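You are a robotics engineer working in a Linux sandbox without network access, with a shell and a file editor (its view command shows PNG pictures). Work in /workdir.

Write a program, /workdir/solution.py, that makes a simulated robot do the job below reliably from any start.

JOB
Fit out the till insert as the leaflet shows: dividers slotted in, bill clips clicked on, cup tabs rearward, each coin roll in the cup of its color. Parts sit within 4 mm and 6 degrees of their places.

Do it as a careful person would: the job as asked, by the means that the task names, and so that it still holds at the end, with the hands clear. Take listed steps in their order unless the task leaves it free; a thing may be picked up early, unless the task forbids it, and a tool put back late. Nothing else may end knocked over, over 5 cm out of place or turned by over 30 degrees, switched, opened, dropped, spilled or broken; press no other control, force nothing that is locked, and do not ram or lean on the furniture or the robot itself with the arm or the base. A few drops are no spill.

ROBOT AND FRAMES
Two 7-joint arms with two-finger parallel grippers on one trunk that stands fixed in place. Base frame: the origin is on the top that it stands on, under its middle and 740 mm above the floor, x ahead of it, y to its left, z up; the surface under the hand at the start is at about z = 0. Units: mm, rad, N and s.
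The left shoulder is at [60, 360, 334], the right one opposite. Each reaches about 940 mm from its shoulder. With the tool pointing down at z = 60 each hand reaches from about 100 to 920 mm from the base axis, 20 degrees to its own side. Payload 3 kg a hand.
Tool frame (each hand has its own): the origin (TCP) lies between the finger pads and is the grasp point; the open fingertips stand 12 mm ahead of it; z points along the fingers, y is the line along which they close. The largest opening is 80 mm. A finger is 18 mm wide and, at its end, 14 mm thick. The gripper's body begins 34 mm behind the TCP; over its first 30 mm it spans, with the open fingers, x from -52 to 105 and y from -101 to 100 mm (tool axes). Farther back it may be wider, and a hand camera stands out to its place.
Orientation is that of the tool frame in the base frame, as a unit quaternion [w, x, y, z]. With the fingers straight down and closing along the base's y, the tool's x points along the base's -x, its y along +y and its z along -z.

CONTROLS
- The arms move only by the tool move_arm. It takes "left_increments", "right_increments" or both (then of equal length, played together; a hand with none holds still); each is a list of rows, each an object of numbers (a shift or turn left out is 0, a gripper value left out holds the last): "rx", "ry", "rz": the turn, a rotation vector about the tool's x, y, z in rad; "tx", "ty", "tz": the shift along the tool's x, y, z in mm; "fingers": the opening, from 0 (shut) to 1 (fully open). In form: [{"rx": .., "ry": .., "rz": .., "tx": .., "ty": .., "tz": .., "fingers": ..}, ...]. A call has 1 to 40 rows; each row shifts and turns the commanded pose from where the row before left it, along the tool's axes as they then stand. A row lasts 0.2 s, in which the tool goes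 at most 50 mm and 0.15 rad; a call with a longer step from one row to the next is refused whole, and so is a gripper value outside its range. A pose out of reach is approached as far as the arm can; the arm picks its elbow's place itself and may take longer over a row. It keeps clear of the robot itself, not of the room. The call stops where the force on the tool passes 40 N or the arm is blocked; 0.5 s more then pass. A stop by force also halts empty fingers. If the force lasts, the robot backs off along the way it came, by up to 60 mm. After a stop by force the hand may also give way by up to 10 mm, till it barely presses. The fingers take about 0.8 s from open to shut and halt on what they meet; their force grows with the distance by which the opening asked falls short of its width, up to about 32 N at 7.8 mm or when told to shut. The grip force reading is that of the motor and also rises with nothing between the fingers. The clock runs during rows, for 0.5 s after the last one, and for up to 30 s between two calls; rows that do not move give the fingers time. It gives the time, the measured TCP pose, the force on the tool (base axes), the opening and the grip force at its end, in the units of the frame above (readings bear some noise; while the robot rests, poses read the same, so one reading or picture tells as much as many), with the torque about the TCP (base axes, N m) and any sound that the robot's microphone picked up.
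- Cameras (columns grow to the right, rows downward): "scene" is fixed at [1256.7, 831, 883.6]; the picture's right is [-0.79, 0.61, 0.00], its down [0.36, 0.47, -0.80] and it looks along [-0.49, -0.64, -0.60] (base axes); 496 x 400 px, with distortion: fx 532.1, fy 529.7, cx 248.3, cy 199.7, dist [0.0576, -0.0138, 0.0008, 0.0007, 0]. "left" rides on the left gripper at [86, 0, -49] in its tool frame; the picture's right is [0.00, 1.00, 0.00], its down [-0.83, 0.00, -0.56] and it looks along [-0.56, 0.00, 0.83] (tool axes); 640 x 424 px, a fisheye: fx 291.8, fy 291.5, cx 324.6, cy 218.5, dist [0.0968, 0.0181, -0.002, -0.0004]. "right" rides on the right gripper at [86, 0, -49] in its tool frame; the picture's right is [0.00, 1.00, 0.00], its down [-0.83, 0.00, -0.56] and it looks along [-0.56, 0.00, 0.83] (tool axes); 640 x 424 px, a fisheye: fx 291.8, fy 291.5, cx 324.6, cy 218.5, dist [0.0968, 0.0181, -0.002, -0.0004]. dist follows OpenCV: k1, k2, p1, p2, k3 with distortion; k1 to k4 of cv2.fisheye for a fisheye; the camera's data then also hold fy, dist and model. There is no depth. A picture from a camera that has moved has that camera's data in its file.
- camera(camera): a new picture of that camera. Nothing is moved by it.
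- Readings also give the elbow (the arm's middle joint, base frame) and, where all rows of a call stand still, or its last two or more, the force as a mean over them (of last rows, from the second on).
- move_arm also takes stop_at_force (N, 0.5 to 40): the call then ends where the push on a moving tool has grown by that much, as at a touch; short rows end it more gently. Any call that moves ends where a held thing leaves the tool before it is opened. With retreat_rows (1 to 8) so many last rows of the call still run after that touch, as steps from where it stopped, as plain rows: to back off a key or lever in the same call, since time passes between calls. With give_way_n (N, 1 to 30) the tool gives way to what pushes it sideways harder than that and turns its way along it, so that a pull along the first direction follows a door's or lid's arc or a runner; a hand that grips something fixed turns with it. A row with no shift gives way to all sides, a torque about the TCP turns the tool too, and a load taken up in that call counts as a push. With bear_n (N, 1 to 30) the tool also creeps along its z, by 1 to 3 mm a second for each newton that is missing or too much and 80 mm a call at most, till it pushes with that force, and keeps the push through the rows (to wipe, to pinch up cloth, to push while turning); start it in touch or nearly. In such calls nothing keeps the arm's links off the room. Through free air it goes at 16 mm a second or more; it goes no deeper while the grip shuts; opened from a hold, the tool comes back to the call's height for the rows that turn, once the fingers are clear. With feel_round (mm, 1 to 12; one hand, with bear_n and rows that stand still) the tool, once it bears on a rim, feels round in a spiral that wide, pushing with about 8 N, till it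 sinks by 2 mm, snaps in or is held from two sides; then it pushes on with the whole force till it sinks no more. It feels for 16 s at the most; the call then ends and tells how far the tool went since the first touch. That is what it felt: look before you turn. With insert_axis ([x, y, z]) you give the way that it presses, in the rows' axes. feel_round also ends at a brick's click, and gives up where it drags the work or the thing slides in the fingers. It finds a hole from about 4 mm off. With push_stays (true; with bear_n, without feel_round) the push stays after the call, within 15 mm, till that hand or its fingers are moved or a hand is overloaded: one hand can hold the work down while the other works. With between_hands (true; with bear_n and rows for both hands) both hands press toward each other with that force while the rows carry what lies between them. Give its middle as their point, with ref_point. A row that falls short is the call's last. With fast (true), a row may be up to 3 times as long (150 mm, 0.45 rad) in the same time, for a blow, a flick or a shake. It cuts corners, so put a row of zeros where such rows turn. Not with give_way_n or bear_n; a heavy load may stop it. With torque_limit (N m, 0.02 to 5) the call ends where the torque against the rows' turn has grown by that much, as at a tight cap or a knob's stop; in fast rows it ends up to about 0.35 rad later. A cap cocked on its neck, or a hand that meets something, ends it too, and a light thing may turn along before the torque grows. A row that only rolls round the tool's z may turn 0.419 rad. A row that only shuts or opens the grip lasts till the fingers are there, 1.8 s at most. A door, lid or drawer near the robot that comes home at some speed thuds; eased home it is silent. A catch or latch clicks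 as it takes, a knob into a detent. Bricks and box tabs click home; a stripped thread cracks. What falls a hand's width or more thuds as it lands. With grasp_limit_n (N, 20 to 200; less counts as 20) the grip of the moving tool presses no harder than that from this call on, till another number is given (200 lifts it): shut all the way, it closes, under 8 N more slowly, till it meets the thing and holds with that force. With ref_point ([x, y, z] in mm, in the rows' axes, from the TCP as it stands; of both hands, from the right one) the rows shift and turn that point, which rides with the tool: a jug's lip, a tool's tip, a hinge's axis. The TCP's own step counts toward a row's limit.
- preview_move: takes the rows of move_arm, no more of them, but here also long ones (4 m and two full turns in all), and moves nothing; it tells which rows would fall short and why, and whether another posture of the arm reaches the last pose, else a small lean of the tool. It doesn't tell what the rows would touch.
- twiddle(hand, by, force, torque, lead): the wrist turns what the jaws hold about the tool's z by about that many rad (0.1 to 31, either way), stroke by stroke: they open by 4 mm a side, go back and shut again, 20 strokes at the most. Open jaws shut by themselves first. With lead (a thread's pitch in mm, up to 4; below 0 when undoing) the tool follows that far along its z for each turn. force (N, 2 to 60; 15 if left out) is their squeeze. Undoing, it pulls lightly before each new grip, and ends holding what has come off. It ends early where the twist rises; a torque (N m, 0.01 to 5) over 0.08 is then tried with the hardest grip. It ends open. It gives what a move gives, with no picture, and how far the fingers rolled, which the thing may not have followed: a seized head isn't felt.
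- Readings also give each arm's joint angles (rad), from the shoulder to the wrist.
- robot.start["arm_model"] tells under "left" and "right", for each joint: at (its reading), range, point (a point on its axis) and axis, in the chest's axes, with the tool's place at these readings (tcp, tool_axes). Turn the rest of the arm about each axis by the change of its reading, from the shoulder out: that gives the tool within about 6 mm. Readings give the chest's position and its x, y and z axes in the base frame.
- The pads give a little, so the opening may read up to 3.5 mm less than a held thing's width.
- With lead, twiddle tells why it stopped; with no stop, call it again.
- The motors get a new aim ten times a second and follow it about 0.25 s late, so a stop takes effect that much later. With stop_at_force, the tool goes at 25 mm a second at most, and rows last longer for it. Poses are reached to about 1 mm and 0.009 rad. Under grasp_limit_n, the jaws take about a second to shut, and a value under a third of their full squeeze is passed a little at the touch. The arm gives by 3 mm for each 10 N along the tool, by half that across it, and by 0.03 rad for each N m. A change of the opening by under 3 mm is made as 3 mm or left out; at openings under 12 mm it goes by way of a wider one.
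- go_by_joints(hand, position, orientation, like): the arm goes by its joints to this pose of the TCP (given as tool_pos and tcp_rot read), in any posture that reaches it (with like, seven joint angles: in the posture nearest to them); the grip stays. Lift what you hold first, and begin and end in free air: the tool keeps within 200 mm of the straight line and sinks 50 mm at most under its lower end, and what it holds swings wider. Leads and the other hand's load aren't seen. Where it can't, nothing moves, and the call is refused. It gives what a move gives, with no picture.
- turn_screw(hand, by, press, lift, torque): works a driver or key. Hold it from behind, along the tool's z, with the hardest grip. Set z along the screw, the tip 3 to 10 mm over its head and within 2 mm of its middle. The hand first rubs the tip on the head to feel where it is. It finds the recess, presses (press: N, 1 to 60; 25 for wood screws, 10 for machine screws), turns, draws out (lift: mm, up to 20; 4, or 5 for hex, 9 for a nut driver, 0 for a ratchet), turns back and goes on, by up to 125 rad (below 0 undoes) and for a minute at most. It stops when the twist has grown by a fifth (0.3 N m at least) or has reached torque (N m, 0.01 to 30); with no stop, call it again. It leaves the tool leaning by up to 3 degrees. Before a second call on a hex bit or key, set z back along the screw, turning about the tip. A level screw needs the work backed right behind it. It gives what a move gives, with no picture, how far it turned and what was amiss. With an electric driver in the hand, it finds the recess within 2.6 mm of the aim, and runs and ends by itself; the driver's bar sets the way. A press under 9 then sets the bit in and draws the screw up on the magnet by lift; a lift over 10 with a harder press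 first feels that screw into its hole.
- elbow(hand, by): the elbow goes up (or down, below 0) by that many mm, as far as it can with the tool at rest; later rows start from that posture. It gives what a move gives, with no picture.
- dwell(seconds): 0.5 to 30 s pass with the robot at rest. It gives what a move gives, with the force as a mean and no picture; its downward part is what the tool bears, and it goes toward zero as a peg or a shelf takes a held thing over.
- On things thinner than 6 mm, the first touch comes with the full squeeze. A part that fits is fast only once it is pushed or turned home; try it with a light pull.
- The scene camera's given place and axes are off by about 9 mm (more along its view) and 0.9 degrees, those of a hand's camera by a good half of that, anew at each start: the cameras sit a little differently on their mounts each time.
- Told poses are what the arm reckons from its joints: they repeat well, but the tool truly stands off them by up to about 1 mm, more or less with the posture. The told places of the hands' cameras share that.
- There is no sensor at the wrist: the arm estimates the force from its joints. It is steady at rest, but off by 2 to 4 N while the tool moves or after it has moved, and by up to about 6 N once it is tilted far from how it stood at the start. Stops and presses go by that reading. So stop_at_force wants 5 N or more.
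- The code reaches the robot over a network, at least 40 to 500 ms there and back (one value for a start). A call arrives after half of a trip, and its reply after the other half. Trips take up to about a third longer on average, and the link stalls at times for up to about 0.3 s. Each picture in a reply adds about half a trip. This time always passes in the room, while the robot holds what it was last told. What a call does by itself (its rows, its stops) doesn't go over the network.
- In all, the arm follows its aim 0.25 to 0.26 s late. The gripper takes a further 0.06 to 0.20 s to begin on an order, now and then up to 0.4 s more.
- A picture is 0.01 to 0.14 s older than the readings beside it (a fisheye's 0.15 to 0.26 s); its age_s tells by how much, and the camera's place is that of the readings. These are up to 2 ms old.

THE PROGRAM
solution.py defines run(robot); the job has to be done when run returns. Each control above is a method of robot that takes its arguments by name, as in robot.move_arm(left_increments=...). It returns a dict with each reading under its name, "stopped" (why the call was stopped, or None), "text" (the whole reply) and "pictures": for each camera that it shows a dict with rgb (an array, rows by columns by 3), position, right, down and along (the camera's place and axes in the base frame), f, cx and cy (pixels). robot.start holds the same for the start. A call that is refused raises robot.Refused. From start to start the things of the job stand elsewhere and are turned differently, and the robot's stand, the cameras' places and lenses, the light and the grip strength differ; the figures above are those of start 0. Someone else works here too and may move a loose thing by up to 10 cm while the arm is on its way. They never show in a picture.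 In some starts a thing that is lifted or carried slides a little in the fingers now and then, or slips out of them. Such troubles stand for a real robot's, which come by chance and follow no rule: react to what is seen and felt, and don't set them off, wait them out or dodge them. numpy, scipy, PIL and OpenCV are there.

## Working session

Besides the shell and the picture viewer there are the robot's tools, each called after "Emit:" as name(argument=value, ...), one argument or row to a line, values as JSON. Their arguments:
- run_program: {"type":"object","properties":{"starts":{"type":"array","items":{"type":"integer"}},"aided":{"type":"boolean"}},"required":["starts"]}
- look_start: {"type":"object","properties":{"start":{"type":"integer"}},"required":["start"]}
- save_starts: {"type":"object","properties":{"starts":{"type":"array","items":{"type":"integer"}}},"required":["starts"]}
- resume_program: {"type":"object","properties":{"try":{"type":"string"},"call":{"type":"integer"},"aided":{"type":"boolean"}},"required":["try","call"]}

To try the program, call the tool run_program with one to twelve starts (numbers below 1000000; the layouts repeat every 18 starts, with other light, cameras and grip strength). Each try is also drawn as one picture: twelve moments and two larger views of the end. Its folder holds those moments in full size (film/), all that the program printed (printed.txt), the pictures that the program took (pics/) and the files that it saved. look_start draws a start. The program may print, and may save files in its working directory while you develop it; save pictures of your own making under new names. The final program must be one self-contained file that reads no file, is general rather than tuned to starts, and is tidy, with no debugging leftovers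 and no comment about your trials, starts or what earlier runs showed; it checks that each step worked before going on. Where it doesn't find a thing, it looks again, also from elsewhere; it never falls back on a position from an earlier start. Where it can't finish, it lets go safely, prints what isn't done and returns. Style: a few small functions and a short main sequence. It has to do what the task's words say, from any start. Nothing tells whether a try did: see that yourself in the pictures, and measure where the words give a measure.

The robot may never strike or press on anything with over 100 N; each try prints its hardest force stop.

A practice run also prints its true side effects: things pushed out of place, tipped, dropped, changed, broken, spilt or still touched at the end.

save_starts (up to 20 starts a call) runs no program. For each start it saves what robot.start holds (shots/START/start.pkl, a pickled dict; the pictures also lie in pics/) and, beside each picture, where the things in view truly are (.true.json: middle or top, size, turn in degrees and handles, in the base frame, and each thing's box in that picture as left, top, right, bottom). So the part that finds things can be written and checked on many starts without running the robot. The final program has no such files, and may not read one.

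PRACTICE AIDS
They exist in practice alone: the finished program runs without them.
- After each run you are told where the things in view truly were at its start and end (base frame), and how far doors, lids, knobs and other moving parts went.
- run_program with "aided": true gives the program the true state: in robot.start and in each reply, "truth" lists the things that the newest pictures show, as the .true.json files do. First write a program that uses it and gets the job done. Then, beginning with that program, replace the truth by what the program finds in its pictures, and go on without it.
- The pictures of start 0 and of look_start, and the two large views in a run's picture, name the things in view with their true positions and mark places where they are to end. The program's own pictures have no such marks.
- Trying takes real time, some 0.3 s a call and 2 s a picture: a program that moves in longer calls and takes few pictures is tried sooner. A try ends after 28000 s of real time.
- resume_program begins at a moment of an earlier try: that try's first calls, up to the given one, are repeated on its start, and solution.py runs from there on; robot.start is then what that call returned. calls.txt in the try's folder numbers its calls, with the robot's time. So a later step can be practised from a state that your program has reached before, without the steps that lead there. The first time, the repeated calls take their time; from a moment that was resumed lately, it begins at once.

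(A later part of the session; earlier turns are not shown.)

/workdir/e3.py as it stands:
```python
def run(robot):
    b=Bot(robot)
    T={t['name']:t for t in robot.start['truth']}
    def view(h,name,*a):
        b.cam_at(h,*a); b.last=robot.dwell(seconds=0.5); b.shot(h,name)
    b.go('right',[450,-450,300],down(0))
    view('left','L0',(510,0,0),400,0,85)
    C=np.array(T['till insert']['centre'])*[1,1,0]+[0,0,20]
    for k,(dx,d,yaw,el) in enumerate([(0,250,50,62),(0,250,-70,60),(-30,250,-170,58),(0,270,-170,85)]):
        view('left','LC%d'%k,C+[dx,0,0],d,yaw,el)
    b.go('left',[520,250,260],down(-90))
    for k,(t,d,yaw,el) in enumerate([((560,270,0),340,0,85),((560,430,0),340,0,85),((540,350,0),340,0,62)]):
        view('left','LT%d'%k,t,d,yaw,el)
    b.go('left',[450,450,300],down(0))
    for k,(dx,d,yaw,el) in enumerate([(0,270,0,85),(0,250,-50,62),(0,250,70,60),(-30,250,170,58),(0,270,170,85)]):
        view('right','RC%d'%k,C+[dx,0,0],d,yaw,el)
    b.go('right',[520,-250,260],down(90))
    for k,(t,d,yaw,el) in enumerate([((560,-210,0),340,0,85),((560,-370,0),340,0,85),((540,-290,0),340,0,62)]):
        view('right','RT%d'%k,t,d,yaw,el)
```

Emit:
run_program(
  starts=[18,19,20,21,22,23,24,25,26],
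  aided=true,
)

```text
start 18: the program ran to its end; ended at 81 s after 52 calls; force stops 0; side effects: none; picture: runs/005_start18/film.png
truly, at the start (base frame, mm): till insert middle [524.0, -50.0, 22.0], turned 90.0 degrees; long divider middle [416.0, 249.0, 22.0], turned 85.0 degrees; short divider middle [563.0, 123.0, 22.0], turned 175.0 degrees; short divider middle [567.0, 163.0, 22.0], turned 175.0 degrees; nickel cup middle [600.0, -327.0, 31.0], turned 89.0 degrees; nickel roll middle [471.0, -244.0, 15.0], turned 93.0 degrees; dime cup middle [605.0, -415.0, 31.0], turned 92.0 degrees; dime roll middle [502.0, 342.0, 13.0], turned 85.0 degrees; quarter cup middle [475.0, -421.0, 31.0], turned 95.0 degrees; quarter roll middle [497.0, 282.0, 16.0], turned 85.0 degrees; dollar cup middle [471.0, -333.0, 31.0], turned 98.0 degrees; dollar roll middle [601.0, -238.0, 18.0], turned 93.0 degrees; bill clip middle [607.0, 217.0, 27.0], turned 85.0 degrees; bill clip middle [612.0, 275.0, 27.0], turned 85.0 degrees; bill clip middle [600.0, 381.0, 12.0], turned -70.0 degrees; coin cup tray middle [536.0, -333.0, 6.0], turned 93.0 degrees
truly, at the end (base frame, mm): till insert middle [524.0, -50.0, 22.0], turned 90.0 degrees; long divider middle [416.0, 249.0, 22.0], turned 85.0 degrees; short divider middle [563.0, 123.0, 22.0], turned 175.0 degrees; short divider middle [567.0, 163.0, 22.0], turned 175.0 degrees; nickel cup middle [600.0, -327.0, 31.0], turned 89.0 degrees; nickel roll middle [471.0, -244.0, 15.0], turned 93.0 degrees; dime cup middle [605.0, -415.0, 31.0], turned 92.0 degrees; dime roll middle [502.0, 342.0, 13.0], turned 85.0 degrees; quarter cup middle [475.0, -421.0, 31.0], turned 95.0 degrees; quarter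 roll middle [497.0, 282.0, 16.0], turned 85.0 degrees; dollar cup middle [471.0, -333.0, 31.0], turned 98.0 degrees; dollar roll middle [601.0, -238.0, 18.0], turned 93.0 degrees; bill clip middle [607.0, 217.0, 27.0], turned 85.0 degrees; bill clip middle [612.0, 275.0, 27.0], turned 85.0 degrees; bill clip middle [600.0, 381.0, 12.0], turned -70.0 degrees; coin cup tray middle [536.0, -333.0, 6.0], turned 93.0 degrees
go right [ 450 -450  300] err [-1.2  0.4  0. ] [ 0.11 -0.23  0.  ] F [-0.4, 1.3, 0.3] w 79.9 t 1.9
go left [526.3   0.  313.8] err [-0.2 -0.6 -0.4] [-0.03 -0.02 -0.11] F [-1.1, -1.6, 0.9] w 79.9 t 4.6
go left [500.1 -78.5 182.7] err [-1.  -0.   0.3] [-0.06  0.1   0.15] F [-0.1, -1.6, 0.6] w 79.9 t 8.6
go left [509.4  -9.8 181.3] err [-0.1  0.4  0.6] [ 0.31  0.06 -0.12] F [0.4, -1.4, -1.8] w 79.9 t 14.3
go left [541.7 -41.6 179.8] err [ 0.  -0.1  0. ] [ 0.07 -0.32 -0.13] F [0.5, 0.0, -1.3] w 79.9 t 19.8
go left [496.8 -54.8 204.3] err [ 0.6 -0.3  0.3] [-0.16 -0.    0.16] F [1.9, -2.1, -0.9] w 79.9 t 23.4
go left [520 250 260] err [-0.5  0.7 -0.3] [-0.24 -0.08 -0.  ] F [-0.4, -1.2, -0.1] w 79.9 t 28.3
go left [581.5 270.  254. ] err [ 0.2 -0.7  0.3] [0.14 0.23 0.08] F [-1.1, -0.7, 0.6] w 79.9 t 31.6
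go left [581.5 430.  254. ] err [0.2 1.  0.1] [-0.11 -0.02  0.03] F [2.2, -0.5, -0.1] w 79.9 t 35.0
go left [460.6 350.  242.2] err [-0.3 -0.3  1.1] [ 0.02 -0.36  0.34] F [0.4, -1.7, -0.3] w 79.9 t 38.5
go left [450 450 300] err [ 0.4  0.4 -0.8] [-0.23  0.34 -0.23] F [0.6, -1.3, -1.8] w 79.9 t 42.0
go right [551.6 -50.  204.3] err [-0.3  0.7  0.3] [-0.22  0.12  0.06] F [-0.5, 0.7, 0.9] w 79.9 t 44.8
go right [500.1 -21.5 182.7] err [-0.   0.1  0.6] [0.16 0.3  0.01] F [-0.1, 0.7, 1.2] w 79.9 t 48.9
go right [509.4 -90.2 181.3] err [-0.1 -0.1  0.3] [-0.35 -0.11 -0.13] F [-1.2, 0.3, 1.4] w 79.9 t 54.8
go right [541.7 -58.4 179.8] err [-0.8 -0.3  0. ] [-0.08 -0.32  0.47] F [-0.4, 0.2, -0.3] w 79.9 t 60.1
go right [496.8 -45.2 204.3] err [ 0.1 -0.1 -0.2] [ 0.4  -0.13 -0.21] F [-1.1, -0.6, -0.9] w 79.9 t 63.6
go right [ 520 -250  260] err [-0.3  1.2  1.7] [-0.24  0.24 -0.32] F [-0.6, 2.0, -1.0] w 79.9 t 68.5
go right [ 581.5 -210.   254. ] err [0.3 0.8 0.2] [-0.28 -0.35  0.31] F [-1.3, 1.1, 1.8] w 79.9 t 71.7
go right [ 581.5 -370.   254. ] err [-0.2 -1.  -0.9] [ 0.39  0.12 -0.34] F [-1.6, 0.8, 2.6] w 79.9 t 75.3
go right [ 460.6 -290.   242.2] err [ 0.7  0.6 -0.1] [-0.24  0.11 -0.1 ] F [-0.7, 1.0, 0.4] w 79.9 t 79.5

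start 19: the program ran to its end; ended at 77 s after 52 calls; force stops 0; side effects: none; picture: runs/005_start19/film.png
truly, at the start (base frame, mm): till insert middle [538.0, 52.0, 22.0], turned 91.0 degrees; long divider middle [415.0, 340.0, 22.0], turned 91.0 degrees; short divider middle [574.0, 230.0, 22.0], turned -179.0 degrees; short divider middle [574.0, 270.0, 22.0], turned -179.0 degrees; nickel cup middle [582.0, -242.0, 31.0], turned 83.0 degrees; nickel roll middle [462.0, -145.0, 15.0], turned 87.0 degrees; dime cup middle [577.0, -329.0, 31.0], turned 86.0 degrees; dime roll middle [491.0, 441.0, 13.0], turned 91.0 degrees; quarter cup middle [447.0, -322.0, 31.0], turned 89.0 degrees; quarter roll middle [494.0, 365.0, 16.0], turned -10.0 degrees; dollar cup middle [461.0, -220.0, 31.0], turned -99.0 degrees; dollar roll middle [592.0, -153.0, 18.0], turned 87.0 degrees; bill clip middle [506.0, 305.0, 14.0], turned -150.0 degrees; bill clip middle [615.0, 357.0, 14.0], turned -89.0 degrees; bill clip middle [602.0, 483.0, 11.0], turned 161.0 degrees; divider tray middle [533.0, 342.0, 17.0], turned 91.0 degrees
truly, at the end (base frame, mm): till insert middle [538.0, 52.0, 22.0], turned 91.0 degrees; long divider middle [415.0, 340.0, 22.0], turned 91.0 degrees; short divider middle [574.0, 230.0, 22.0], turned -179.0 degrees; short divider middle [574.0, 270.0, 22.0], turned -179.0 degrees; nickel cup middle [582.0, -242.0, 31.0], turned 83.0 degrees; nickel roll middle [462.0, -145.0, 15.0], turned 87.0 degrees; dime cup middle [577.0, -329.0, 31.0], turned 86.0 degrees; dime roll middle [491.0, 441.0, 13.0], turned 91.0 degrees; quarter cup middle [447.0, -322.0, 31.0], turned 89.0 degrees; quarter roll middle [494.0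, 365.0, 16.0], turned -10.0 degrees; dollar cup middle [461.0, -220.0, 31.0], turned -99.0 degrees; dollar roll middle [592.0, -153.0, 18.0], turned 87.0 degrees; bill clip middle [506.0, 305.0, 14.0], turned -150.0 degrees; bill clip middle [615.0, 357.0, 14.0], turned -89.0 degrees; bill clip middle [602.0, 483.0, 11.0], turned 161.0 degrees; coin cup tray middle [517.0, -241.0, 6.0], turned 87.0 degrees
go right [ 450 -450  300] err [0.6 0.5 0.7] [0. 0. 0.] F [0.6, 0.2, -0.4] w 80.0 t 3.2
go left [526.3   0.  313.8] err [0.1 0.9 0.4] [ 0.14 -0.24  0.08] F [1.7, -1.9, -1.7] w 80.0 t 6.2
go left [514.1  23.5 182.7] err [-0.6 -0.5 -0.1] [-0.31  0.37  0.15] F [-1.9, -1.6, -1.0] w 80.0 t 9.9
go left [523.4  92.2 181.3] err [ 0.2 -0.3 -0.1] [ 0.05 -0.32  0.03] F [0.3, 0.1, -1.4] w 80.0 t 15.9
go left [555.7  60.4 179.8] err [ 0.1 -0.2 -0.2] [ 0.05 -0.1  -0.24] F [-1.7, 0.2, -1.0] w 80.0 t 20.7
go left [510.8  47.2 204.3] err [ 0.3 -0.5 -0.6] [-0.37 -0.02 -0.37] F [-1.6, -0.8, 0.6] w 80.0 t 23.7
go left [520 250 260] err [-1.8  0.   1.2] [0.24 0.08 0.16] F [-1.5, 0.4, -0.8] w 80.0 t 28.2
go left [581.5 270.  254. ] err [-0.3 -0.2  0.5] [ 0.06 -0.13  0.22] F [0.1, -1.5, -2.6] w 80.0 t 31.3
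go left [581.5 430.  254. ] err [0.3 1.1 0. ] [-0.22  0.23  0.06] F [0.1, -3.4, -0.6] w 80.0 t 34.2
go left [460.6 350.  242.2] err [ 0.1 -0.4 -0.2] [ 0.36 -0.13  0.21] F [0.0, -2.7, 0.8] w 80.0 t 37.3
go left [450 450 300] err [0.6 0.6 0.2] [-0.11 -0.23 -0.34] F [-0.3, -1.0, 0.0] w 80.0 t 40.1
go right [565.6  52.  204.3] err [-0.7 -0.4 -0.9] [-0.08 -0.13  0.14] F [0.3, 0.2, -1.1] w 80.0 t 43.9
go right [514.1  80.5 182.7] err [ 0.5 -1.3  1.2] [ 0.05  0.11 -0.25] F [0.7, 0.3, -0.2] w 80.0 t 47.5
go right [523.4  11.8 181.3] err [-0.6  0.8 -0.4] [-0.07  0.09 -0.14] F [-0.3, -1.0, -0.6] w 80.0 t 53.5
go right [555.7  43.6 179.8] err [-0.2  0.3 -0.8] [-0.15  0.03  0.01] F [0.2, 0.3, 0.5] w 80.0 t 58.4
go right [510.8  56.8 204.3] err [-0.3 -0.3  0.7] [ 0.31 -0.49  0.01] F [1.2, 0.3, 1.2] w 80.0 t 61.5
go right [ 520 -250  260] err [-0.6  0.3  0.8] [ 0.08  0.41 -0.32] F [0.7, 1.1, 0.5] w 80.0 t 65.8
go right [ 581.5 -210.   254. ] err [ 0.1  0.  -0.3] [-0.39 -0.13  0.34] F [0.0, 1.0, -1.1] w 80.0 t 69.2
go right [ 581.5 -370.   254. ] err [-0.3 -0.3  0.4] [ 0.22 -0.02 -0.06] F [-0.4, -0.4, -1.4] w 80.0 t 72.4
go right [ 460.6 -290.   242.2] err [-0.1 -0.7 -0.9] [ 0.1  -0.24 -0.35] F [0.2, -0.2, 0.7] w 80.0 t 75.6

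start 20: the program ran to its end; ended at 92 s after 52 calls; force stops 0; side effects: none; picture: runs/005_start20/film.png
truly, at the start (base frame, mm): till insert middle [543.0, 69.0, 22.0], turned 90.0 degrees; long divider middle [447.0, 350.0, 22.0], turned 90.0 degrees; short divider middle [605.0, 239.0, 22.0], turned -180.0 degrees; short divider middle [605.0, 279.0, 22.0], turned -180.0 degrees; nickel cup middle [578.0, -213.0, 31.0], turned 104.0 degrees; nickel roll middle [470.0, -148.0, 15.0], turned 90.0 degrees; dime cup middle [582.0, -311.0, 31.0], turned 66.0 degrees; dime roll middle [524.0, 451.0, 13.0], turned 90.0 degrees; quarter cup middle [465.0, -325.0, 31.0], turned 92.0 degrees; quarter roll middle [521.0, 342.0, 16.0], turned 130.0 degrees; dollar cup middle [465.0, -237.0, 31.0], turned 95.0 degrees; dollar roll middle [600.0, -148.0, 18.0], turned 90.0 degrees; bill clip middle [640.0, 337.0, 27.0], turned 90.0 degrees; bill clip middle [640.0, 395.0, 27.0], turned 90.0 degrees; bill clip middle [639.0, 453.0, 27.0], turned 90.0 degrees; divider tray middle [564.0, 351.0, 17.0], turned 90.0 degrees
truly, at the end (base frame, mm): till insert middle [543.0, 69.0, 22.0], turned 90.0 degrees; long divider middle [447.0, 350.0, 22.0], turned 90.0 degrees; short divider middle [605.0, 239.0, 22.0], turned -180.0 degrees; short divider middle [605.0, 279.0, 22.0], turned -180.0 degrees; nickel cup middle [578.0, -213.0, 31.0], turned 104.0 degrees; nickel roll middle [470.0, -148.0, 15.0], turned 90.0 degrees; dime cup middle [582.0, -311.0, 31.0], turned 66.0 degrees; dime roll middle [524.0, 451.0, 13.0], turned 90.0 degrees; quarter cup middle [465.0, -325.0, 31.0], turned 92.0 degrees; quarter roll middle [521.0,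 342.0, 16.0], turned 130.0 degrees; dollar cup middle [465.0, -237.0, 31.0], turned 95.0 degrees; dollar roll middle [600.0, -148.0, 18.0], turned 90.0 degrees; bill clip middle [640.0, 337.0, 27.0], turned 90.0 degrees; bill clip middle [640.0, 395.0, 27.0], turned 90.0 degrees; bill clip middle [639.0, 453.0, 27.0], turned 90.0 degrees; coin cup tray middle [530.0, -240.0, 6.0], turned 90.0 degrees
go right [ 450 -450  300] err [0.3 0.8 0.4] [0. 0. 0.] F [-2.0, 0.2, 0.8] w 79.9 t 3.5
go left [526.3   0.  313.8] err [1.2 0.2 0.3] [ 0.   -0.02  0.  ] F [2.2, 3.1, 1.8] w 79.9 t 7.1
go left [519.1  40.5 182.7] err [ 0.1 -0.7 -1. ] [-0.32  0.1  -0.1 ] F [-0.9, -0.3, 2.4] w 79.9 t 12.2
go left [528.4 109.2 181.3] err [-0.1 -0.   0.7] [ 0.15  0.03 -0.21] F [0.9, 1.2, 1.3] w 79.9 t 18.1
go left [560.7  77.4 179.8] err [0.3 0.2 0. ] [ 0.38 -0.07  0.22] F [0.6, 1.8, -0.3] w 79.9 t 23.7
go left [515.8  64.2 204.3] err [-0.6  0.2  0.3] [-0.43 -0.03 -0.15] F [1.7, 0.0, -1.6] w 79.9 t 27.5
go left [520 250 260] err [ 0.4 -0.6  0.2] [-0.16 -0.    0.08] F [1.7, 0.4, 0.2] w 79.9 t 32.7
go left [581.5 270.  254. ] err [-0.1  0.4  0.3] [ 0.3  -0.02 -0.2 ] F [-2.0, 0.8, 0.2] w 79.9 t 36.1
go left [581.5 430.  254. ] err [-0.1 -0.9  0.2] [ 0.03 -0.13  0.11] F [0.6, 2.2, 0.8] w 79.9 t 40.6
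go left [460.6 350.  242.2] err [ 0.1  1.3 -0.2] [ 0.1  -0.01 -0.23] F [2.0, 1.8, 0.9] w 79.9 t 45.1
go left [450 450 300] err [-0.4  0.4  0.3] [ 0.    0.   -0.11] F [-0.8, 0.5, 0.7] w 79.9 t 48.8
go right [570.6  69.  204.3] err [-0.1 -0.8  0.3] [ 0.   -0.02  0.  ] F [-2.0, -2.3, 0.7] w 79.9 t 52.3
go right [519.1  97.5 182.7] err [ 0.2 -1.1 -0.5] [-0.13 -0.07  0.11] F [-0.9, -0.9, 1.1] w 79.9 t 57.4
go right [528.4  28.8 181.3] err [0.5 0.3 0.4] [-0.06  0.1   0.11] F [0.0, 0.5, -0.1] w 79.9 t 64.1
go right [560.7  60.6 179.8] err [-0.7  0.6  1.1] [-0.16 -0.09  0.01] F [-1.4, -1.3, 0.2] w 79.9 t 69.6
go right [515.8  73.8 204.3] err [ 0.2 -0.7 -0.4] [0.3  0.13 0.24] F [-0.1, -0.1, -0.9] w 79.9 t 73.3
go right [ 520 -250  260] err [-0.6 -0.1  1.2] [ 0.08 -0.24  0.  ] F [-0.6, 0.8, 0.2] w 79.9 t 78.5
go right [ 581.5 -210.   254. ] err [ 0.6  0.6 -0.8] [-0.39 -0.13 -0.14] F [-2.0, -1.9, 0.8] w 79.9 t 81.8
go right [ 581.5 -370.   254. ] err [ 0.2  0.4 -0.2] [ 0.02 -0.02 -0.36] F [-1.3, 0.1, -0.2] w 79.9 t 86.3
go right [ 460.6 -290.   242.2] err [-1.3 -0.5 -0. ] [-0.11 -0.01  0.01] F [-0.6, -0.9, 0.6] w 79.9 t 90.2

start 21: the program ran to its end; ended at 79 s after 52 calls; force stops 0; side effects: none; picture: runs/005_start21/film.png
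truly, at the start (base frame, mm): till insert middle [512.0, -56.0, 22.0], turned 86.0 degrees; long divider middle [364.0, 241.0, 22.0], turned 92.0 degrees; short divider middle [525.0, 135.0, 22.0], turned -178.0 degrees; short divider middle [524.0, 175.0, 22.0], turned -178.0 degrees; nickel cup middle [545.0, -337.0, 31.0], turned 86.0 degrees; nickel roll middle [420.0, -248.0, 15.0], turned 90.0 degrees; dime cup middle [530.0, -430.0, 31.0], turned 85.0 degrees; dime roll middle [438.0, 344.0, 13.0], turned 92.0 degrees; quarter cup middle [415.0, -425.0, 31.0], turned 92.0 degrees; quarter roll middle [419.0, 220.0, 16.0], turned 175.0 degrees; dollar cup middle [415.0, -337.0, 31.0], turned 95.0 degrees; dollar roll middle [550.0, -248.0, 18.0], turned 90.0 degrees; bill clip middle [557.0, 233.0, 27.0], turned 92.0 degrees; bill clip middle [578.0, 295.0, 14.0], turned 24.0 degrees; bill clip middle [625.0, 352.0, 19.0], turned -178.0 degrees; divider tray middle [481.0, 245.0, 17.0], turned 92.0 degrees
truly, at the end (base frame, mm): till insert middle [512.0, -56.0, 22.0], turned 86.0 degrees; long divider middle [364.0, 241.0, 22.0], turned 92.0 degrees; short divider middle [525.0, 135.0, 22.0], turned -178.0 degrees; short divider middle [524.0, 175.0, 22.0], turned -178.0 degrees; nickel cup middle [545.0, -337.0, 31.0], turned 86.0 degrees; nickel roll middle [420.0, -248.0, 15.0], turned 90.0 degrees; dime cup middle [530.0, -430.0, 31.0], turned 85.0 degrees; dime roll middle [438.0, 344.0, 13.0], turned 92.0 degrees; quarter cup middle [415.0, -425.0, 31.0], turned 92.0 degrees; quarter roll middle [419.0, 220.0, 16.0], turned 175.0 degrees; dollar cup middle [415.0, -337.0, 31.0], turned 95.0 degrees; dollar roll middle [550.0, -248.0, 18.0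], turned 90.0 degrees; bill clip middle [557.0, 233.0, 27.0], turned 92.0 degrees; bill clip middle [578.0, 295.0, 14.0], turned 24.0 degrees; bill clip middle [625.0, 352.0, 19.0], turned -178.0 degrees; coin cup tray middle [480.0, -340.0, 6.0], turned 90.0 degrees
go right [ 450 -450  300] err [ 0.2 -0.2 -0.2] [ 0.23 -0.23  0.  ] F [0.1, 0.4, 1.4] w 80.0 t 1.7
go left [526.3   0.  313.8] err [-0.1 -0.3  0.4] [0.   0.12 0.  ] F [-1.2, -0.2, -1.1] w 80.0 t 3.9
go left [488.1 -84.5 182.7] err [ 0.3 -0.2 -0.1] [ 0.14 -0.06  0.15] F [-0.6, 0.1, 0.1] w 80.0 t 7.7
go left [497.4 -15.8 181.3] err [ 0.1  0.1 -0.1] [ 0.15  0.04 -0.37] F [-2.5, -1.2, 0.5] w 80.0 t 13.1
go left [529.7 -47.6 179.8] err [0.3 0.5 0.6] [ 0.27 -0.08  0.1 ] F [-0.6, 0.5, 0.8] w 80.0 t 18.2
go left [484.8 -60.8 204.3] err [0.1 0.3 0.1] [-0.14 -0.11 -0.32] F [0.2, 1.4, 1.6] w 80.0 t 21.4
go left [520 250 260] err [-1.2  0.2 -0.1] [0.   0.   0.16] F [0.0, -0.4, 0.1] w 80.0 t 26.2
go left [581.5 270.  254. ] err [-0.5 -0.2 -0.6] [ 0.14 -0.24  0.08] F [0.0, 0.0, -1.3] w 80.0 t 29.4
go left [581.5 430.  254. ] err [ 0.6 -1.4  0.3] [0.31 0.09 0.27] F [-0.9, -0.7, -1.1] w 80.0 t 33.4
go left [460.6 350.  242.2] err [-0.2  1.9  0.9] [-0.24  0.34 -0.22] F [-1.4, -0.6, 0.7] w 80.0 t 37.4
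go left [450 450 300] err [-0.9 -0.1 -0.1] [-0.23 -0.46  0.11] F [0.6, -0.7, 0.9] w 80.0 t 40.4
go right [539.6 -56.  204.3] err [-0.6 -0.7  0.5] [ 0.14 -0.02  0.08] F [-0.6, 0.9, -0.3] w 80.0 t 44.0
go right [488.1 -27.5 182.7] err [ 0.1  0.5 -0.7] [ 0.02 -0.01  0.1 ] F [0.4, -0.6, 0.3] w 80.0 t 48.5
go right [497.4 -96.2 181.3] err [-0.1  0.   0.2] [-0.13  0.19  0.11] F [-0.1, 0.4, -1.0] w 80.0 t 54.0
go right [529.7 -64.4 179.8] err [-0.9 -0.2  0.6] [-0.17 -0.09  0.47] F [-0.5, 0.4, -1.0] w 80.0 t 59.0
go right [484.8 -51.2 204.3] err [-0.2 -0.2 -0.3] [ 0.38 -0.27 -0.21] F [1.2, 0.5, -0.7] w 80.0 t 62.2
go right [ 520 -250  260] err [0.7 0.2 0.6] [ 0.24  0.08 -0.32] F [0.1, 1.2, 0.1] w 80.0 t 66.9
go right [ 581.5 -210.   254. ] err [-0.2  1.1 -0.2] [-0.36 -0.02  0.45] F [-1.4, 0.1, -0.9] w 80.0 t 70.2
go right [ 581.5 -370.   254. ] err [0.3 0.4 0.1] [ 0.   -0.02  0.  ] F [-1.0, -0.3, -0.3] w 80.0 t 74.2
go right [ 460.6 -290.   242.2] err [-0.1  0.1 -0.3] [-0.22 -0.36  0.24] F [0.2, 0.4, -0.1] w 80.0 t 77.3

start 22: the program ran to its end; ended at 75 s after 52 calls; force stops 0; side effects: none; picture: runs/005_start22/film.png
truly, at the start (base frame, mm): till insert middle [504.0, 50.0, 22.0], turned 91.0 degrees; long divider middle [413.0, 340.0, 22.0], turned 90.0 degrees; short divider middle [570.0, 228.0, 22.0], turned 180.0 degrees; short divider middle [570.0, 268.0, 22.0], turned 180.0 degrees; nickel cup middle [609.0, -239.0, 31.0], turned 82.0 degrees; nickel roll middle [489.0, -143.0, 15.0], turned 86.0 degrees; dime cup middle [603.0, -327.0, 31.0], turned 85.0 degrees; dime roll middle [490.0, 440.0, 13.0], turned 90.0 degrees; quarter cup middle [473.0, -319.0, 31.0], turned 88.0 degrees; quarter roll middle [482.0, 353.0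, 16.0], turned -169.0 degrees; dollar cup middle [479.0, -231.0, 31.0], turned 91.0 degrees; dollar roll middle [619.0, -151.0, 18.0], turned 86.0 degrees; bill clip middle [606.0, 325.0, 27.0], turned 90.0 degrees; bill clip middle [606.0, 383.0, 27.0], turned 90.0 degrees; bill clip middle [639.0, 544.0, 10.0], turned 17.0 degrees; divider tray middle [530.0, 340.0, 17.0], turned 90.0 degrees
truly, at the end (base frame, mm): till insert middle [504.0, 50.0, 22.0], turned 91.0 degrees; long divider middle [413.0, 340.0, 22.0], turned 90.0 degrees; short divider middle [570.0, 228.0, 22.0], turned 180.0 degrees; short divider middle [570.0, 268.0, 22.0], turned 180.0 degrees; nickel cup middle [609.0, -239.0, 31.0], turned 82.0 degrees; nickel roll middle [489.0, -143.0, 15.0], turned 86.0 degrees; dime cup middle [603.0, -327.0, 31.0], turned 85.0 degrees; dime roll middle [490.0, 440.0, 13.0], turned 90.0 degrees; quarter cup middle [473.0, -319.0, 31.0], turned 88.0 degrees; quarter roll middle [482.0, 353.0, 16.0], turned -169.0 degrees; dollar cup middle [479.0, -231.0, 31.0], turned 91.0 degrees; dollar roll middle [619.0, -151.0, 18.0], turned 86.0 degrees; bill clip middle [606.0, 325.0, 27.0], turned 90.0 degrees; bill clip middle [606.0, 383.0, 27.0], turned 90.0 degrees; bill clip middle [639.0, 544.0, 10.0], turned 17.0 degrees; coin cup tray middle [544.0, -238.0, 6.0], turned 86.0 degrees
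go right [ 450 -450  300] err [ 1.6  0.5 -0.2] [0.   0.11 0.  ] F [0.3, 0.4, 0.9] w 79.9 t 3.2
go left [526.3   0.  313.8] err [-0.1 -1.2 -0.6] [ 0.22 -0.24 -0.06] F [1.8, -0.2, 0.6] w 79.9 t 5.6
go left [480.1  21.5 182.7] err [ 0.2 -0.  -0.1] [-0.06  0.35 -0.01] F [0.9, 1.2, -0.3] w 79.9 t 9.1
go left [489.4  90.2 181.3] err [-0.4  0.4 -0. ] [ 0.18 -0.13 -0.12] F [-0.3, -0.8, -1.1] w 79.9 t 14.2
go left [521.7  58.4 179.8] err [ 0.  -0.3 -0.1] [-0.3  -0.01 -0.36] F [1.1, -0.5, -0.6] w 79.9 t 18.9
go left [476.8  45.2 204.3] err [ 0.2 -0.1  0.3] [0.04 0.01 0.32] F [0.9, 0.9, -3.6] w 79.9 t 21.8
go left [520 250 260] err [-0.1  0.4  0.4] [-0.08 -0.57 -0.16] F [0.8, -0.5, -1.7] w 79.9 t 26.1
go left [581.5 270.  254. ] err [ 0.5 -0.4 -0.9] [-0.05  0.23  0.25] F [2.3, 1.1, 1.2] w 79.9 t 29.2
go left [581.5 430.  254. ] err [-0.4  0.8  0.2] [-0.03 -0.02 -0.11] F [0.6, 1.8, 2.2] w 79.9 t 32.1
go left [460.6 350.  242.2] err [ 0.8 -0.7  1. ] [-0.1   0.22  0.24] F [1.2, -1.3, -1.3] w 79.9 t 35.7
go left [450 450 300] err [-0.1  0.7 -0.7] [-0.23 -0.11 -0.23] F [0.2, -0.1, -1.1] w 79.9 t 38.5
go right [531.6  50.  204.3] err [ 0.4  0.2 -0.6] [0.14 0.09 0.08] F [-0.2, 0.4, 0.7] w 79.9 t 41.8
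go right [480.1  78.5 182.7] err [-0.9 -0.7 -0.2] [-0.19 -0.17  0.  ] F [-0.6, 0.0, -0.3] w 79.9 t 46.1
go right [489.4   9.8 181.3] err [-0.3 -0.4 -0.1] [-0.28  0.22  0.21] F [0.5, 0.7, 0.6] w 79.9 t 51.2
go right [521.7  41.6 179.8] err [ 0.3  0.6 -0.3] [ 0.16 -0.34  0.02] F [-1.2, -1.3, -1.5] w 79.9 t 55.9
go right [476.8  54.8 204.3] err [0.2 0.1 1.1] [0.11 0.11 0.06] F [-0.6, -1.4, 0.6] w 79.9 t 58.8
go right [ 520 -250  260] err [0.6 0.2 1. ] [-0.41  0.08  0.16] F [-1.3, 1.5, 0.1] w 79.9 t 64.0
go right [ 581.5 -210.   254. ] err [0.5 0.1 0.2] [ 0.22 -0.13 -0.06] F [-1.5, 0.2, 1.8] w 79.9 t 67.2
go right [ 581.5 -370.   254. ] err [-0.4  0.2  0.5] [ 0.44 -0.24 -0.12] F [0.6, -0.9, 0.1] w 79.9 t 70.1
go right [ 460.6 -290.   242.2] err [-0.6  0.1 -0.3] [-0.34 -0.01  0.02] F [0.6, 0.8, 0.3] w 79.9 t 73.0

start 23: the program ran to its end; ended at 76 s after 52 calls; force stops 0; side effects: none; picture: runs/005_start23/film.png
truly, at the start (base frame, mm): till insert middle [507.0, 47.0, 22.0], turned 92.0 degrees; long divider middle [430.0, 338.0, 22.0], turned 91.0 degrees; short divider middle [589.0, 228.0, 22.0], turned -179.0 degrees; short divider middle [589.0, 268.0, 22.0], turned -179.0 degrees; nickel cup middle [595.0, -237.0, 31.0], turned 86.0 degrees; nickel roll middle [470.0, -148.0, 15.0], turned 90.0 degrees; dime cup middle [595.0, -325.0, 31.0], turned 89.0 degrees; dime roll middle [509.0, 323.0, 13.0], turned -113.0 degrees; quarter cup middle [465.0, -325.0, 31.0], turned 92.0 degrees; quarter roll middle [507.0, 379.0, 16.0], turned 91.0 degrees; dollar cup middle [465.0, -237.0, 31.0], turned 95.0 degrees; dollar roll middle [600.0, -148.0, 18.0], turned 90.0 degrees; bill clip middle [623.0, 325.0, 27.0], turned 91.0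 degrees; bill clip middle [623.0, 383.0, 27.0], turned 91.0 degrees; bill clip middle [562.0, 476.0, 19.0], turned -14.0 degrees; divider tray middle [548.0, 339.0, 17.0], turned 91.0 degrees
truly, at the end (base frame, mm): till insert middle [507.0, 47.0, 22.0], turned 92.0 degrees; long divider middle [430.0, 338.0, 22.0], turned 91.0 degrees; short divider middle [589.0, 228.0, 22.0], turned -179.0 degrees; short divider middle [589.0, 268.0, 22.0], turned -179.0 degrees; nickel cup middle [595.0, -237.0, 31.0], turned 86.0 degrees; nickel roll middle [470.0, -148.0, 15.0], turned 90.0 degrees; dime cup middle [595.0, -325.0, 31.0], turned 89.0 degrees; dime roll middle [509.0, 323.0, 13.0], turned -113.0 degrees; quarter cup middle [465.0, -325.0, 31.0], turned 92.0 degrees; quarter roll middle [507.0, 379.0, 16.0], turned 91.0 degrees; dollar cup middle [465.0, -237.0, 31.0], turned 95.0 degrees; dollar roll middle [600.0, -148.0, 18.0], turned 90.0 degrees; bill clip middle [623.0, 325.0, 27.0], turned 91.0 degrees; bill clip middle [623.0, 383.0, 27.0], turned 91.0 degrees; bill clip middle [562.0, 476.0, 19.0], turned -14.0 degrees; coin cup tray middle [530.0, -240.0, 6.0], turned 90.0 degrees
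go right [ 450 -450  300] err [ 0.4  1.  -0.1] [0. 0. 0.] F [2.3, -2.8, 0.1] w 80.0 t 3.6
go left [526.3   0.  313.8] err [-0.8 -0.   0.5] [ 0.14 -0.02  0.08] F [0.1, 1.3, 0.8] w 80.0 t 5.7
go left [483.1  18.5 182.7] err [-0.   0.6  0.3] [-0.11 -0.05  0.26] F [0.6, -0.7, 0.8] w 80.0 t 9.3
go left [492.4  87.2 181.3] err [ 0.9 -0.4 -0.3] [0.03 0.25 0.05] F [-1.2, 0.0, 0.8] w 80.0 t 14.6
go left [524.7  55.4 179.8] err [0.2 0.1 0.3] [ 0.19 -0.43 -0.24] F [-1.9, 2.0, -0.3] w 80.0 t 19.4
go left [479.8  42.2 204.3] err [-0.1  0.6 -0.1] [-0.17  0.11  0.16] F [1.1, 0.5, -0.7] w 80.0 t 22.4
go left [520 250 260] err [-0.1 -0.7  1.2] [ 0.    0.   -0.16] F [-0.2, 1.0, 0.2] w 80.0 t 26.9
go left [581.5 270.  254. ] err [-0.3  0.6 -0.3] [0.06 0.23 0.22] F [-1.6, 1.4, 1.8] w 80.0 t 29.9
go left [581.5 430.  254. ] err [-0.7  0.7  0.1] [-0.08 -0.02  0.14] F [-1.1, 0.9, 0.3] w 80.0 t 33.0
go left [460.6 350.  242.2] err [-0.2 -0.5 -0.8] [ 0.01 -0.24  0.23] F [1.3, 0.8, 0.6] w 80.0 t 36.0
go left [450 450 300] err [0.2 0.3 1.1] [ 0.23 -0.23 -0.11] F [-1.5, 1.1, 1.1] w 80.0 t 39.0
go right [534.6  47.  204.3] err [ 0.1 -0.8 -0.2] [-0.22 -0.02  0.06] F [1.0, -3.6, 2.2] w 80.0 t 42.1
go right [483.1  75.5 182.7] err [ 0.5 -0.6  0.7] [ 0.31  0.11 -0.26] F [1.5, -5.5, 0.9] w 80.0 t 45.8
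go right [492.4   6.8 181.3] err [ 0.2 -0.1 -0.2] [ 0.04 -0.26 -0.04] F [1.9, -2.7, 1.0] w 80.0 t 51.0
go right [524.7  38.6 179.8] err [-0.2 -0.2  0.2] [-0.17 -0.2   0.13] F [-1.3, -4.7, 1.4] w 80.0 t 56.6
go right [479.8  51.8 204.3] err [ 0.4 -0.1  0.7] [ 0.46 -0.03  0.04] F [1.8, -4.7, 0.4] w 80.0 t 59.6
go right [ 520 -250  260] err [-0.1 -0.1  2.1] [-0.08  0.08 -0.16] F [3.0, -2.1, 0.6] w 80.0 t 64.0
go right [ 581.5 -210.   254. ] err [-0.9  1.4 -1. ] [-0.39 -0.24  0.34] F [2.0, -2.3, 0.9] w 80.0 t 67.2
go right [ 581.5 -370.   254. ] err [-0.6 -1.3  0.2] [-0.03 -0.24 -0.11] F [0.8, -2.7, 1.5] w 80.0 t 70.2
go right [ 460.6 -290.   242.2] err [ 0.5  0.8 -0.3] [-0.13 -0.01 -0.34] F [0.5, -2.8, 1.9] w 80.0 t 74.0

start 24: the program ran to its end; ended at 70 s after 52 calls; force stops 0; side effects: none; picture: runs/005_start24/film.png
truly, at the start (base frame, mm): till insert middle [470.0, 14.0, 22.0], turned 93.0 degrees; long divider middle [359.0, 298.0, 22.0], turned 90.0 degrees; short divider middle [518.0, 187.0, 22.0], turned -180.0 degrees; short divider middle [518.0, 227.0, 22.0], turned -180.0 degrees; nickel cup middle [578.0, -282.0, 31.0], turned -68.0 degrees; nickel roll middle [447.0, -199.0, 15.0], turned 88.0 degrees; dime cup middle [567.0, -380.0, 31.0], turned 87.0 degrees; dime roll middle [436.0, 399.0, 13.0], turned 90.0 degrees; quarter cup middle [437.0, -376.0, 31.0], turned 90.0 degrees; quarter roll middle [437.0, 339.0, 16.0], turned 90.0 degrees; dollar cup middle [448.0, -274.0, 31.0], turned -14.0 degrees; dollar roll middle [564.0, -199.0, 18.0], turned -83.0 degrees; bill clip middle [447.0, 284.0, 14.0], turned -156.0 degrees; bill clip middle [560.0, 292.0, 14.0], turned 104.0 degrees; bill clip middle [630.0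, 410.0, 18.0], turned -171.0 degrees; divider tray middle [477.0, 299.0, 17.0], turned 90.0 degrees
truly, at the end (base frame, mm): till insert middle [470.0, 14.0, 22.0], turned 93.0 degrees; long divider middle [359.0, 298.0, 22.0], turned 90.0 degrees; short divider middle [518.0, 187.0, 22.0], turned -180.0 degrees; short divider middle [518.0, 227.0, 22.0], turned -180.0 degrees; nickel cup middle [578.0, -282.0, 31.0], turned -68.0 degrees; nickel roll middle [447.0, -199.0, 15.0], turned 88.0 degrees; dime cup middle [567.0, -380.0, 31.0], turned 87.0 degrees; dime roll middle [436.0, 399.0, 13.0], turned 90.0 degrees; quarter cup middle [437.0, -376.0, 31.0], turned 90.0 degrees; quarter roll middle [437.0, 339.0, 16.0], turned 90.0 degrees; dollar cup middle [448.0, -274.0, 31.0], turned -14.0 degrees; dollar roll middle [564.0, -199.0, 18.0], turned -83.0 degrees; bill clip middle [447.0, 284.0, 14.0], turned -156.0 degrees; bill clip middle [560.0, 292.0, 14.0], turned 104.0 degrees; bill clip middle [630.0, 410.0, 18.0], turned -171.0 degrees; coin cup tray middle [504.0, -293.0, 6.0], turned 88.0 degrees
go right [ 450 -450  300] err [0.5 1.  0.3] [0. 0. 0.] F [-0.2, 0.0, 0.2] w 80.0 t 3.3
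go left [526.3   0.  313.8] err [ 0.5  0.5 -0.5] [-0.16  0.12  0.28] F [1.2, 0.4, -0.9] w 80.0 t 6.3
go left [446.1 -14.5 182.7] err [ 0.3  0.5 -0.1] [ 0.13  0.18 -0.37] F [1.4, 1.2, -2.0] w 80.0 t 10.2
go left [455.4  54.2 181.3] err [ 0.3  0.2 -0.2] [ 0.15 -0.39  0.19] F [-0.5, -0.5, 0.2] w 80.0 t 15.3
go left [487.7  22.4 179.8] err [-0.5 -0.6  0.5] [ 0.03  0.13 -0.24] F [-0.3, -0.1, -0.8] w 80.0 t 19.6
go left [442.8   9.2 204.3] err [ 0.1  1.  -0.3] [-0.15 -0.36  0.27] F [1.1, 1.1, -1.2] w 80.0 t 22.4
go left [520 250 260] err [ 0.6 -0.2  0.3] [-0.08 -0.08 -0.  ] F [0.4, 0.7, -0.3] w 80.0 t 26.3
go left [581.5 270.  254. ] err [ 0.2 -0.6  0.3] [-0.03  0.23 -0.11] F [2.5, -0.3, -0.3] w 80.0 t 29.3
go left [581.5 430.  254. ] err [-0.1 -0.1  0.1] [ 0.06 -0.13  0.22] F [1.4, -0.5, -1.1] w 80.0 t 31.9
go left [460.6 350.  242.2] err [-0.3  0.3 -0.7] [ 0.12 -0.13  0.11] F [-0.4, 0.1, -0.8] w 80.0 t 34.4
go left [450 450 300] err [0.2 0.2 1.1] [-0.23 -0.23 -0.23] F [0.6, -0.1, -1.8] w 80.0 t 36.8
go right [497.6  14.  204.3] err [-0.1 -1.9 -0.3] [-0.14 -0.24 -0.08] F [0.3, -2.8, 0.4] w 80.0 t 40.3
go right [446.1  42.5 182.7] err [-0.2  1.1  1. ] [0.06 0.35 0.12] F [0.2, -0.4, 1.2] w 80.0 t 44.2
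go right [455.4 -26.2 181.3] err [-0.2 -0.4 -0.7] [ 0.23 -0.12  0.12] F [-2.4, 0.9, -0.4] w 80.0 t 49.2
go right [487.7   5.6 179.8] err [-0.2  0.   0.3] [-0.18 -0.31  0.24] F [-0.2, -0.2, 0.0] w 80.0 t 53.6
go right [442.8  18.8 204.3] err [ 0.   0.6 -0.2] [ 0.16 -0.25 -0.27] F [-0.8, 1.4, 0.7] w 80.0 t 56.2
go right [ 520 -250  260] err [0.6 0.  0.2] [0.32 0.16 0.  ] F [0.0, 0.4, 0.4] w 80.0 t 60.1
go right [ 581.5 -210.   254. ] err [0.5 0.1 0.1] [-0.58 -0.02  0.03] F [1.5, -0.5, -1.3] w 80.0 t 63.1
go right [ 581.5 -370.   254. ] err [-0.1  2.4  0.1] [-0.05 -0.13  0.25] F [1.2, -2.1, -2.7] w 80.0 t 66.5
go right [ 460.6 -290.   242.2] err [-0.3 -0.5 -0.2] [ 0.22 -0.13 -0.24] F [0.9, -0.5, -1.0] w 80.0 t 69.2

start 25: the program ran to its end; ended at 68 s after 52 calls; force stops 0; side effects: none; picture: runs/005_start25/film.png
truly, at the start (base frame, mm): till insert middle [510.0, -44.0, 22.0], turned 90.0 degrees; long divider middle [412.0, 255.0, 22.0], turned 87.0 degrees; short divider middle [564.0, 136.0, 22.0], turned 177.0 degrees; short divider middle [566.0, 176.0, 22.0], turned 177.0 degrees; nickel cup middle [620.0, -327.0, 31.0], turned 93.0 degrees; nickel roll middle [470.0, -248.0, 15.0], turned 90.0 degrees; dime cup middle [595.0, -425.0, 31.0], turned 89.0 degrees; dime roll middle [485.0, 230.0, 13.0], turned -12.0 degrees; quarter cup middle [465.0, -425.0, 31.0], turned 92.0 degrees; quarter roll middle [491.0, 291.0, 16.0], turned 87.0 degrees; dollar cup middle [465.0, -337.0, 31.0], turned 95.0 degrees; dollar roll middle [600.0, -248.0, 18.0], turned 90.0 degrees; bill clip middle [604.0, 231.0, 27.0], turned 87.0 degrees; bill clip middle [650.0, 303.0, 14.0], turned 47.0 degrees; bill clip middle [561.0, 408.0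, 16.0], turned -132.0 degrees; divider tray middle [529.0, 250.0, 17.0], turned 87.0 degrees
truly, at the end (base frame, mm): till insert middle [510.0, -44.0, 22.0], turned 90.0 degrees; long divider middle [412.0, 255.0, 22.0], turned 87.0 degrees; short divider middle [564.0, 136.0, 22.0], turned 177.0 degrees; short divider middle [566.0, 176.0, 22.0], turned 177.0 degrees; nickel cup middle [620.0, -327.0, 31.0], turned 93.0 degrees; nickel roll middle [470.0, -248.0, 15.0], turned 90.0 degrees; dime cup middle [595.0, -425.0, 31.0], turned 89.0 degrees; dime roll middle [485.0, 230.0, 13.0], turned -12.0 degrees; quarter cup middle [465.0, -425.0, 31.0], turned 92.0 degrees; quarter roll middle [491.0, 291.0, 16.0], turned 87.0 degrees; dollar cup middle [465.0, -337.0, 31.0], turned 95.0 degrees; dollar roll middle [600.0, -248.0, 18.0], turned 90.0 degrees; bill clip middle [604.0, 231.0, 27.0], turned 87.0 degrees; bill clip middle [650.0, 303.0, 14.0], turned 47.0 degrees; bill clip middle [561.0, 408.0, 16.0], turned -132.0 degrees; coin cup tray middle [530.0, -340.0, 6.0], turned 90.0 degrees
go right [ 450 -450  300] err [ 0.  -0.2 -0.2] [ 0.11 -0.11 -0.11] F [-1.2, 1.1, -0.5] w 80.1 t 1.9
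go left [526.3   0.  313.8] err [-0.8 -0.1  0.5] [ 0.08 -0.24 -0.14] F [-0.9, -0.6, 0.9] w 80.1 t 3.9
go left [486.1 -72.5 182.7] err [-0.1 -0.4  0.5] [-0.06  0.1   0.1 ] F [-0.9, 0.8, -0.2] w 80.1 t 7.2
go left [495.4  -3.8 181.3] err [-0.9  0.2 -0.3] [-0.01  0.01 -0.21] F [-0.4, 0.4, 1.5] w 80.1 t 12.1
go left [527.7 -35.6 179.8] err [0.6 0.5 0.1] [ 0.27  0.04 -0.12] F [1.0, 0.9, -0.7] w 80.1 t 16.5
go left [482.8 -48.8 204.3] err [0.7 0.5 0.2] [-0.38 -0.02  0.1 ] F [0.6, 2.1, 1.3] w 80.1 t 19.2
go left [520 250 260] err [ 0.2 -0.5  0.7] [ 0.16  0.16 -0.32] F [0.2, 1.7, 1.1] w 80.1 t 23.2
go left [581.5 270.  254. ] err [0.1 0.6 0.6] [0.37 0.23 0.5 ] F [-0.7, 0.7, 0.9] w 80.1 t 26.2
go left [581.5 430.  254. ] err [ 1.3 -0.7 -0.4] [-0.08 -0.38  0.14] F [0.2, -1.0, 0.3] w 80.1 t 29.6
go left [460.6 350.  242.2] err [-1.2  0.9  0.5] [ 0.11 -0.13 -0.12] F [-1.5, -0.3, -1.1] w 80.1 t 32.3
go left [450 450 300] err [0.8 0.  0.5] [-0.34 -0.23 -0.11] F [0.3, -1.2, -0.5] w 80.1 t 34.7
go right [537.6 -44.  204.3] err [-1.1 -0.8 -0.1] [ 0.17 -0.02  0.19] F [-1.1, -1.8, 0.4] w 80.1 t 38.1
go right [486.1 -15.5 182.7] err [-0.6  1.  -0.1] [ 0.01 -0.01  0.  ] F [-1.4, 0.4, -1.0] w 80.1 t 42.3
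go right [495.4 -84.2 181.3] err [-0.3  0.3  0.6] [-0.09 -0.06  0.21] F [-1.8, 0.6, -0.8] w 80.1 t 47.1
go right [527.7 -52.4 179.8] err [ 0.3 -0.1 -0.2] [-0.03  0.13  0.36] F [-1.8, 1.1, 0.2] w 80.1 t 51.7
go right [482.8 -39.2 204.3] err [-0.4  0.5  0. ] [-0.13 -0.12 -0.47] F [-1.1, 1.7, -1.4] w 80.1 t 54.3
go right [ 520 -250  260] err [ 1.4 -0.1  0.5] [ 0.24 -0.08  0.08] F [-2.0, 1.1, -0.1] w 80.1 t 58.3
go right [ 581.5 -210.   254. ] err [-0.1 -0.3  0.2] [-0.39 -0.02 -0.14] F [-1.5, -1.9, -0.4] w 80.1 t 61.4
go right [ 581.5 -370.   254. ] err [ 0.3 -0.6 -0.1] [ 0.14 -0.02  0.08] F [-0.3, -0.6, -0.5] w 80.1 t 64.0
go right [ 460.6 -290.   242.2] err [-0.7  0.5 -0.3] [ 0.01 -0.13  0.23] F [-0.4, 1.2, -0.8] w 80.1 t 66.8

start 26: the program ran to its end; ended at 65 s after 52 calls; force stops 0; side effects: none; picture: runs/005_start26/film.png
truly, at the start (base frame, mm): till insert middle [506.0, 54.0, 22.0], turned 89.0 degrees; long divider middle [429.0, 336.0, 22.0], turned 93.0 degrees; short divider middle [592.0, 232.0, 22.0], turned -177.0 degrees; short divider middle [590.0, 272.0, 22.0], turned -177.0 degrees; nickel cup middle [595.0, -237.0, 31.0], turned 86.0 degrees; nickel roll middle [470.0, -148.0, 15.0], turned 90.0 degrees; dime cup middle [595.0, -325.0, 31.0], turned 89.0 degrees; dime roll middle [501.0, 440.0, 13.0], turned 93.0 degrees; quarter cup middle [465.0, -325.0, 31.0], turned 92.0 degrees; quarter roll middle [504.0, 380.0, 16.0], turned 93.0 degrees; dollar cup middle [466.0, -220.0, 31.0], turned -96.0 degrees; dollar roll middle [569.0, -149.0, 18.0], turned 108.0 degrees; bill clip middle [622.0, 331.0, 27.0], turned 93.0 degrees; bill clip middle [619.0, 389.0, 27.0], turned 93.0 degrees; bill clip middle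 [617.0, 447.0, 27.0], turned 93.0 degrees; coin cup tray middle [530.0, -240.0, 6.0], turned 90.0 degrees
truly, at the end (base frame, mm): till insert middle [506.0, 54.0, 22.0], turned 89.0 degrees; long divider middle [429.0, 336.0, 22.0], turned 93.0 degrees; short divider middle [592.0, 232.0, 22.0], turned -177.0 degrees; short divider middle [590.0, 272.0, 22.0], turned -177.0 degrees; nickel cup middle [595.0, -237.0, 31.0], turned 86.0 degrees; nickel roll middle [470.0, -148.0, 15.0], turned 90.0 degrees; dime cup middle [595.0, -325.0, 31.0], turned 89.0 degrees; dime roll middle [501.0, 440.0, 13.0], turned 93.0 degrees; quarter cup middle [465.0, -325.0, 31.0], turned 92.0 degrees; quarter roll middle [504.0, 380.0, 16.0], turned 93.0 degrees; dollar cup middle [466.0, -220.0, 31.0], turned -96.0 degrees; dollar roll middle [569.0, -149.0, 18.0], turned 108.0 degrees; bill clip middle [622.0, 331.0, 27.0], turned 93.0 degrees; bill clip middle [619.0, 389.0, 27.0], turned 93.0 degrees; bill clip middle [617.0, 447.0, 27.0], turned 93.0 degrees; coin cup tray middle [530.0, -240.0, 6.0], turned 90.0 degrees
go right [ 450 -450  300] err [ 0.1  0.4 -0.7] [ 0.23 -0.11  0.  ] F [0.7, 1.3, -0.4] w 80.0 t 2.4
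go left [526.3   0.  313.8] err [-0.1 -0.6  0.7] [ 0.11 -0.13 -0.03] F [-0.7, 0.7, 1.4] w 80.0 t 4.7
go left [482.1  25.5 182.7] err [-0.1  0.8  0.3] [ 0.08  0.04 -0.11] F [0.3, -0.6, 0.5] w 80.0 t 7.8
go left [491.4  94.2 181.3] err [ 0.3 -0.1 -0.4] [ 0.06  0.11 -0.37] F [1.2, -0.2, 1.1] w 80.0 t 12.5
go left [523.7  62.4 179.8] err [-0.3 -0.3  0. ] [ 0.29 -0.19 -0.35] F [-0.1, 0.0, 0.5] w 80.0 t 16.7
go left [478.8  49.2 204.3] err [0.1 0.3 0.4] [-0.13  0.    0.05] F [3.2, 0.8, -1.1] w 80.0 t 19.3
go left [520 250 260] err [-0.7  0.7  0.2] [-0.16  0.16  0.49] F [1.0, -0.1, 1.0] w 80.0 t 23.3
go left [581.5 270.  254. ] err [ 0.3 -0.8 -0.4] [ 0.22  0.12 -0.06] F [0.0, 1.0, 1.9] w 80.0 t 26.2
go left [581.5 430.  254. ] err [-0.1 -0.9  0.2] [ 0.03 -0.24  0.11] F [-0.2, -0.1, 1.3] w 80.0 t 29.5
go left [460.6 350.  242.2] err [-0.1  0.5  0.5] [-0.1  -0.13  0.23] F [0.7, 0.3, 0.6] w 80.0 t 31.9
go left [450 450 300] err [0.  0.1 0.5] [ 0.   -0.23 -0.34] F [0.7, 0.5, -0.6] w 80.0 t 34.2
go right [533.6  54.  204.3] err [-0.3  1.1  0.4] [-0.22 -0.13  0.06] F [1.5, -1.3, 0.6] w 80.0 t 37.2
go right [482.1  82.5 182.7] err [-0.1  0.6  1.2] [ 0.33 -0.16  0.09] F [0.6, -1.2, -1.0] w 80.0 t 40.2
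go right [491.4  13.8 181.3] err [-0.1 -0.4  0.2] [-0.07  0.09 -0.14] F [1.3, 0.9, -0.4] w 80.0 t 45.1
go right [523.7  45.6 179.8] err [0.2 0.6 0.2] [-0.14  0.14  0.24] F [1.4, -0.7, -1.1] w 80.0 t 49.4
go right [478.8  58.8 204.3] err [-0.4 -0.6 -0.3] [ 0.21 -0.37 -0.02] F [1.0, -0.9, -0.6] w 80.0 t 51.9
go right [ 520 -250  260] err [0.6 0.5 0.5] [-0.   -0.16  0.  ] F [0.9, -1.0, -0.5] w 80.0 t 55.7
go right [ 581.5 -210.   254. ] err [-0.6  0.5 -0.5] [-0.39  0.23 -0.14] F [0.4, -1.9, 0.3] w 80.0 t 58.7
go right [ 581.5 -370.   254. ] err [-0.8 -0.3 -0.9] [ 0.28 -0.13  0.16] F [1.4, 1.1, 0.0] w 80.0 t 61.3
go right [ 460.6 -290.   242.2] err [-0.1 -0.4  0.1] [-0.13 -0.24 -0.34] F [0.5, -0.3, -0.9] w 80.0 t 63.8
```

```bash
cd /workdir; (echo "print=lambda *a,**k:None"; cat base.py e3.py) > solution.py
```

```text
(no output)
```

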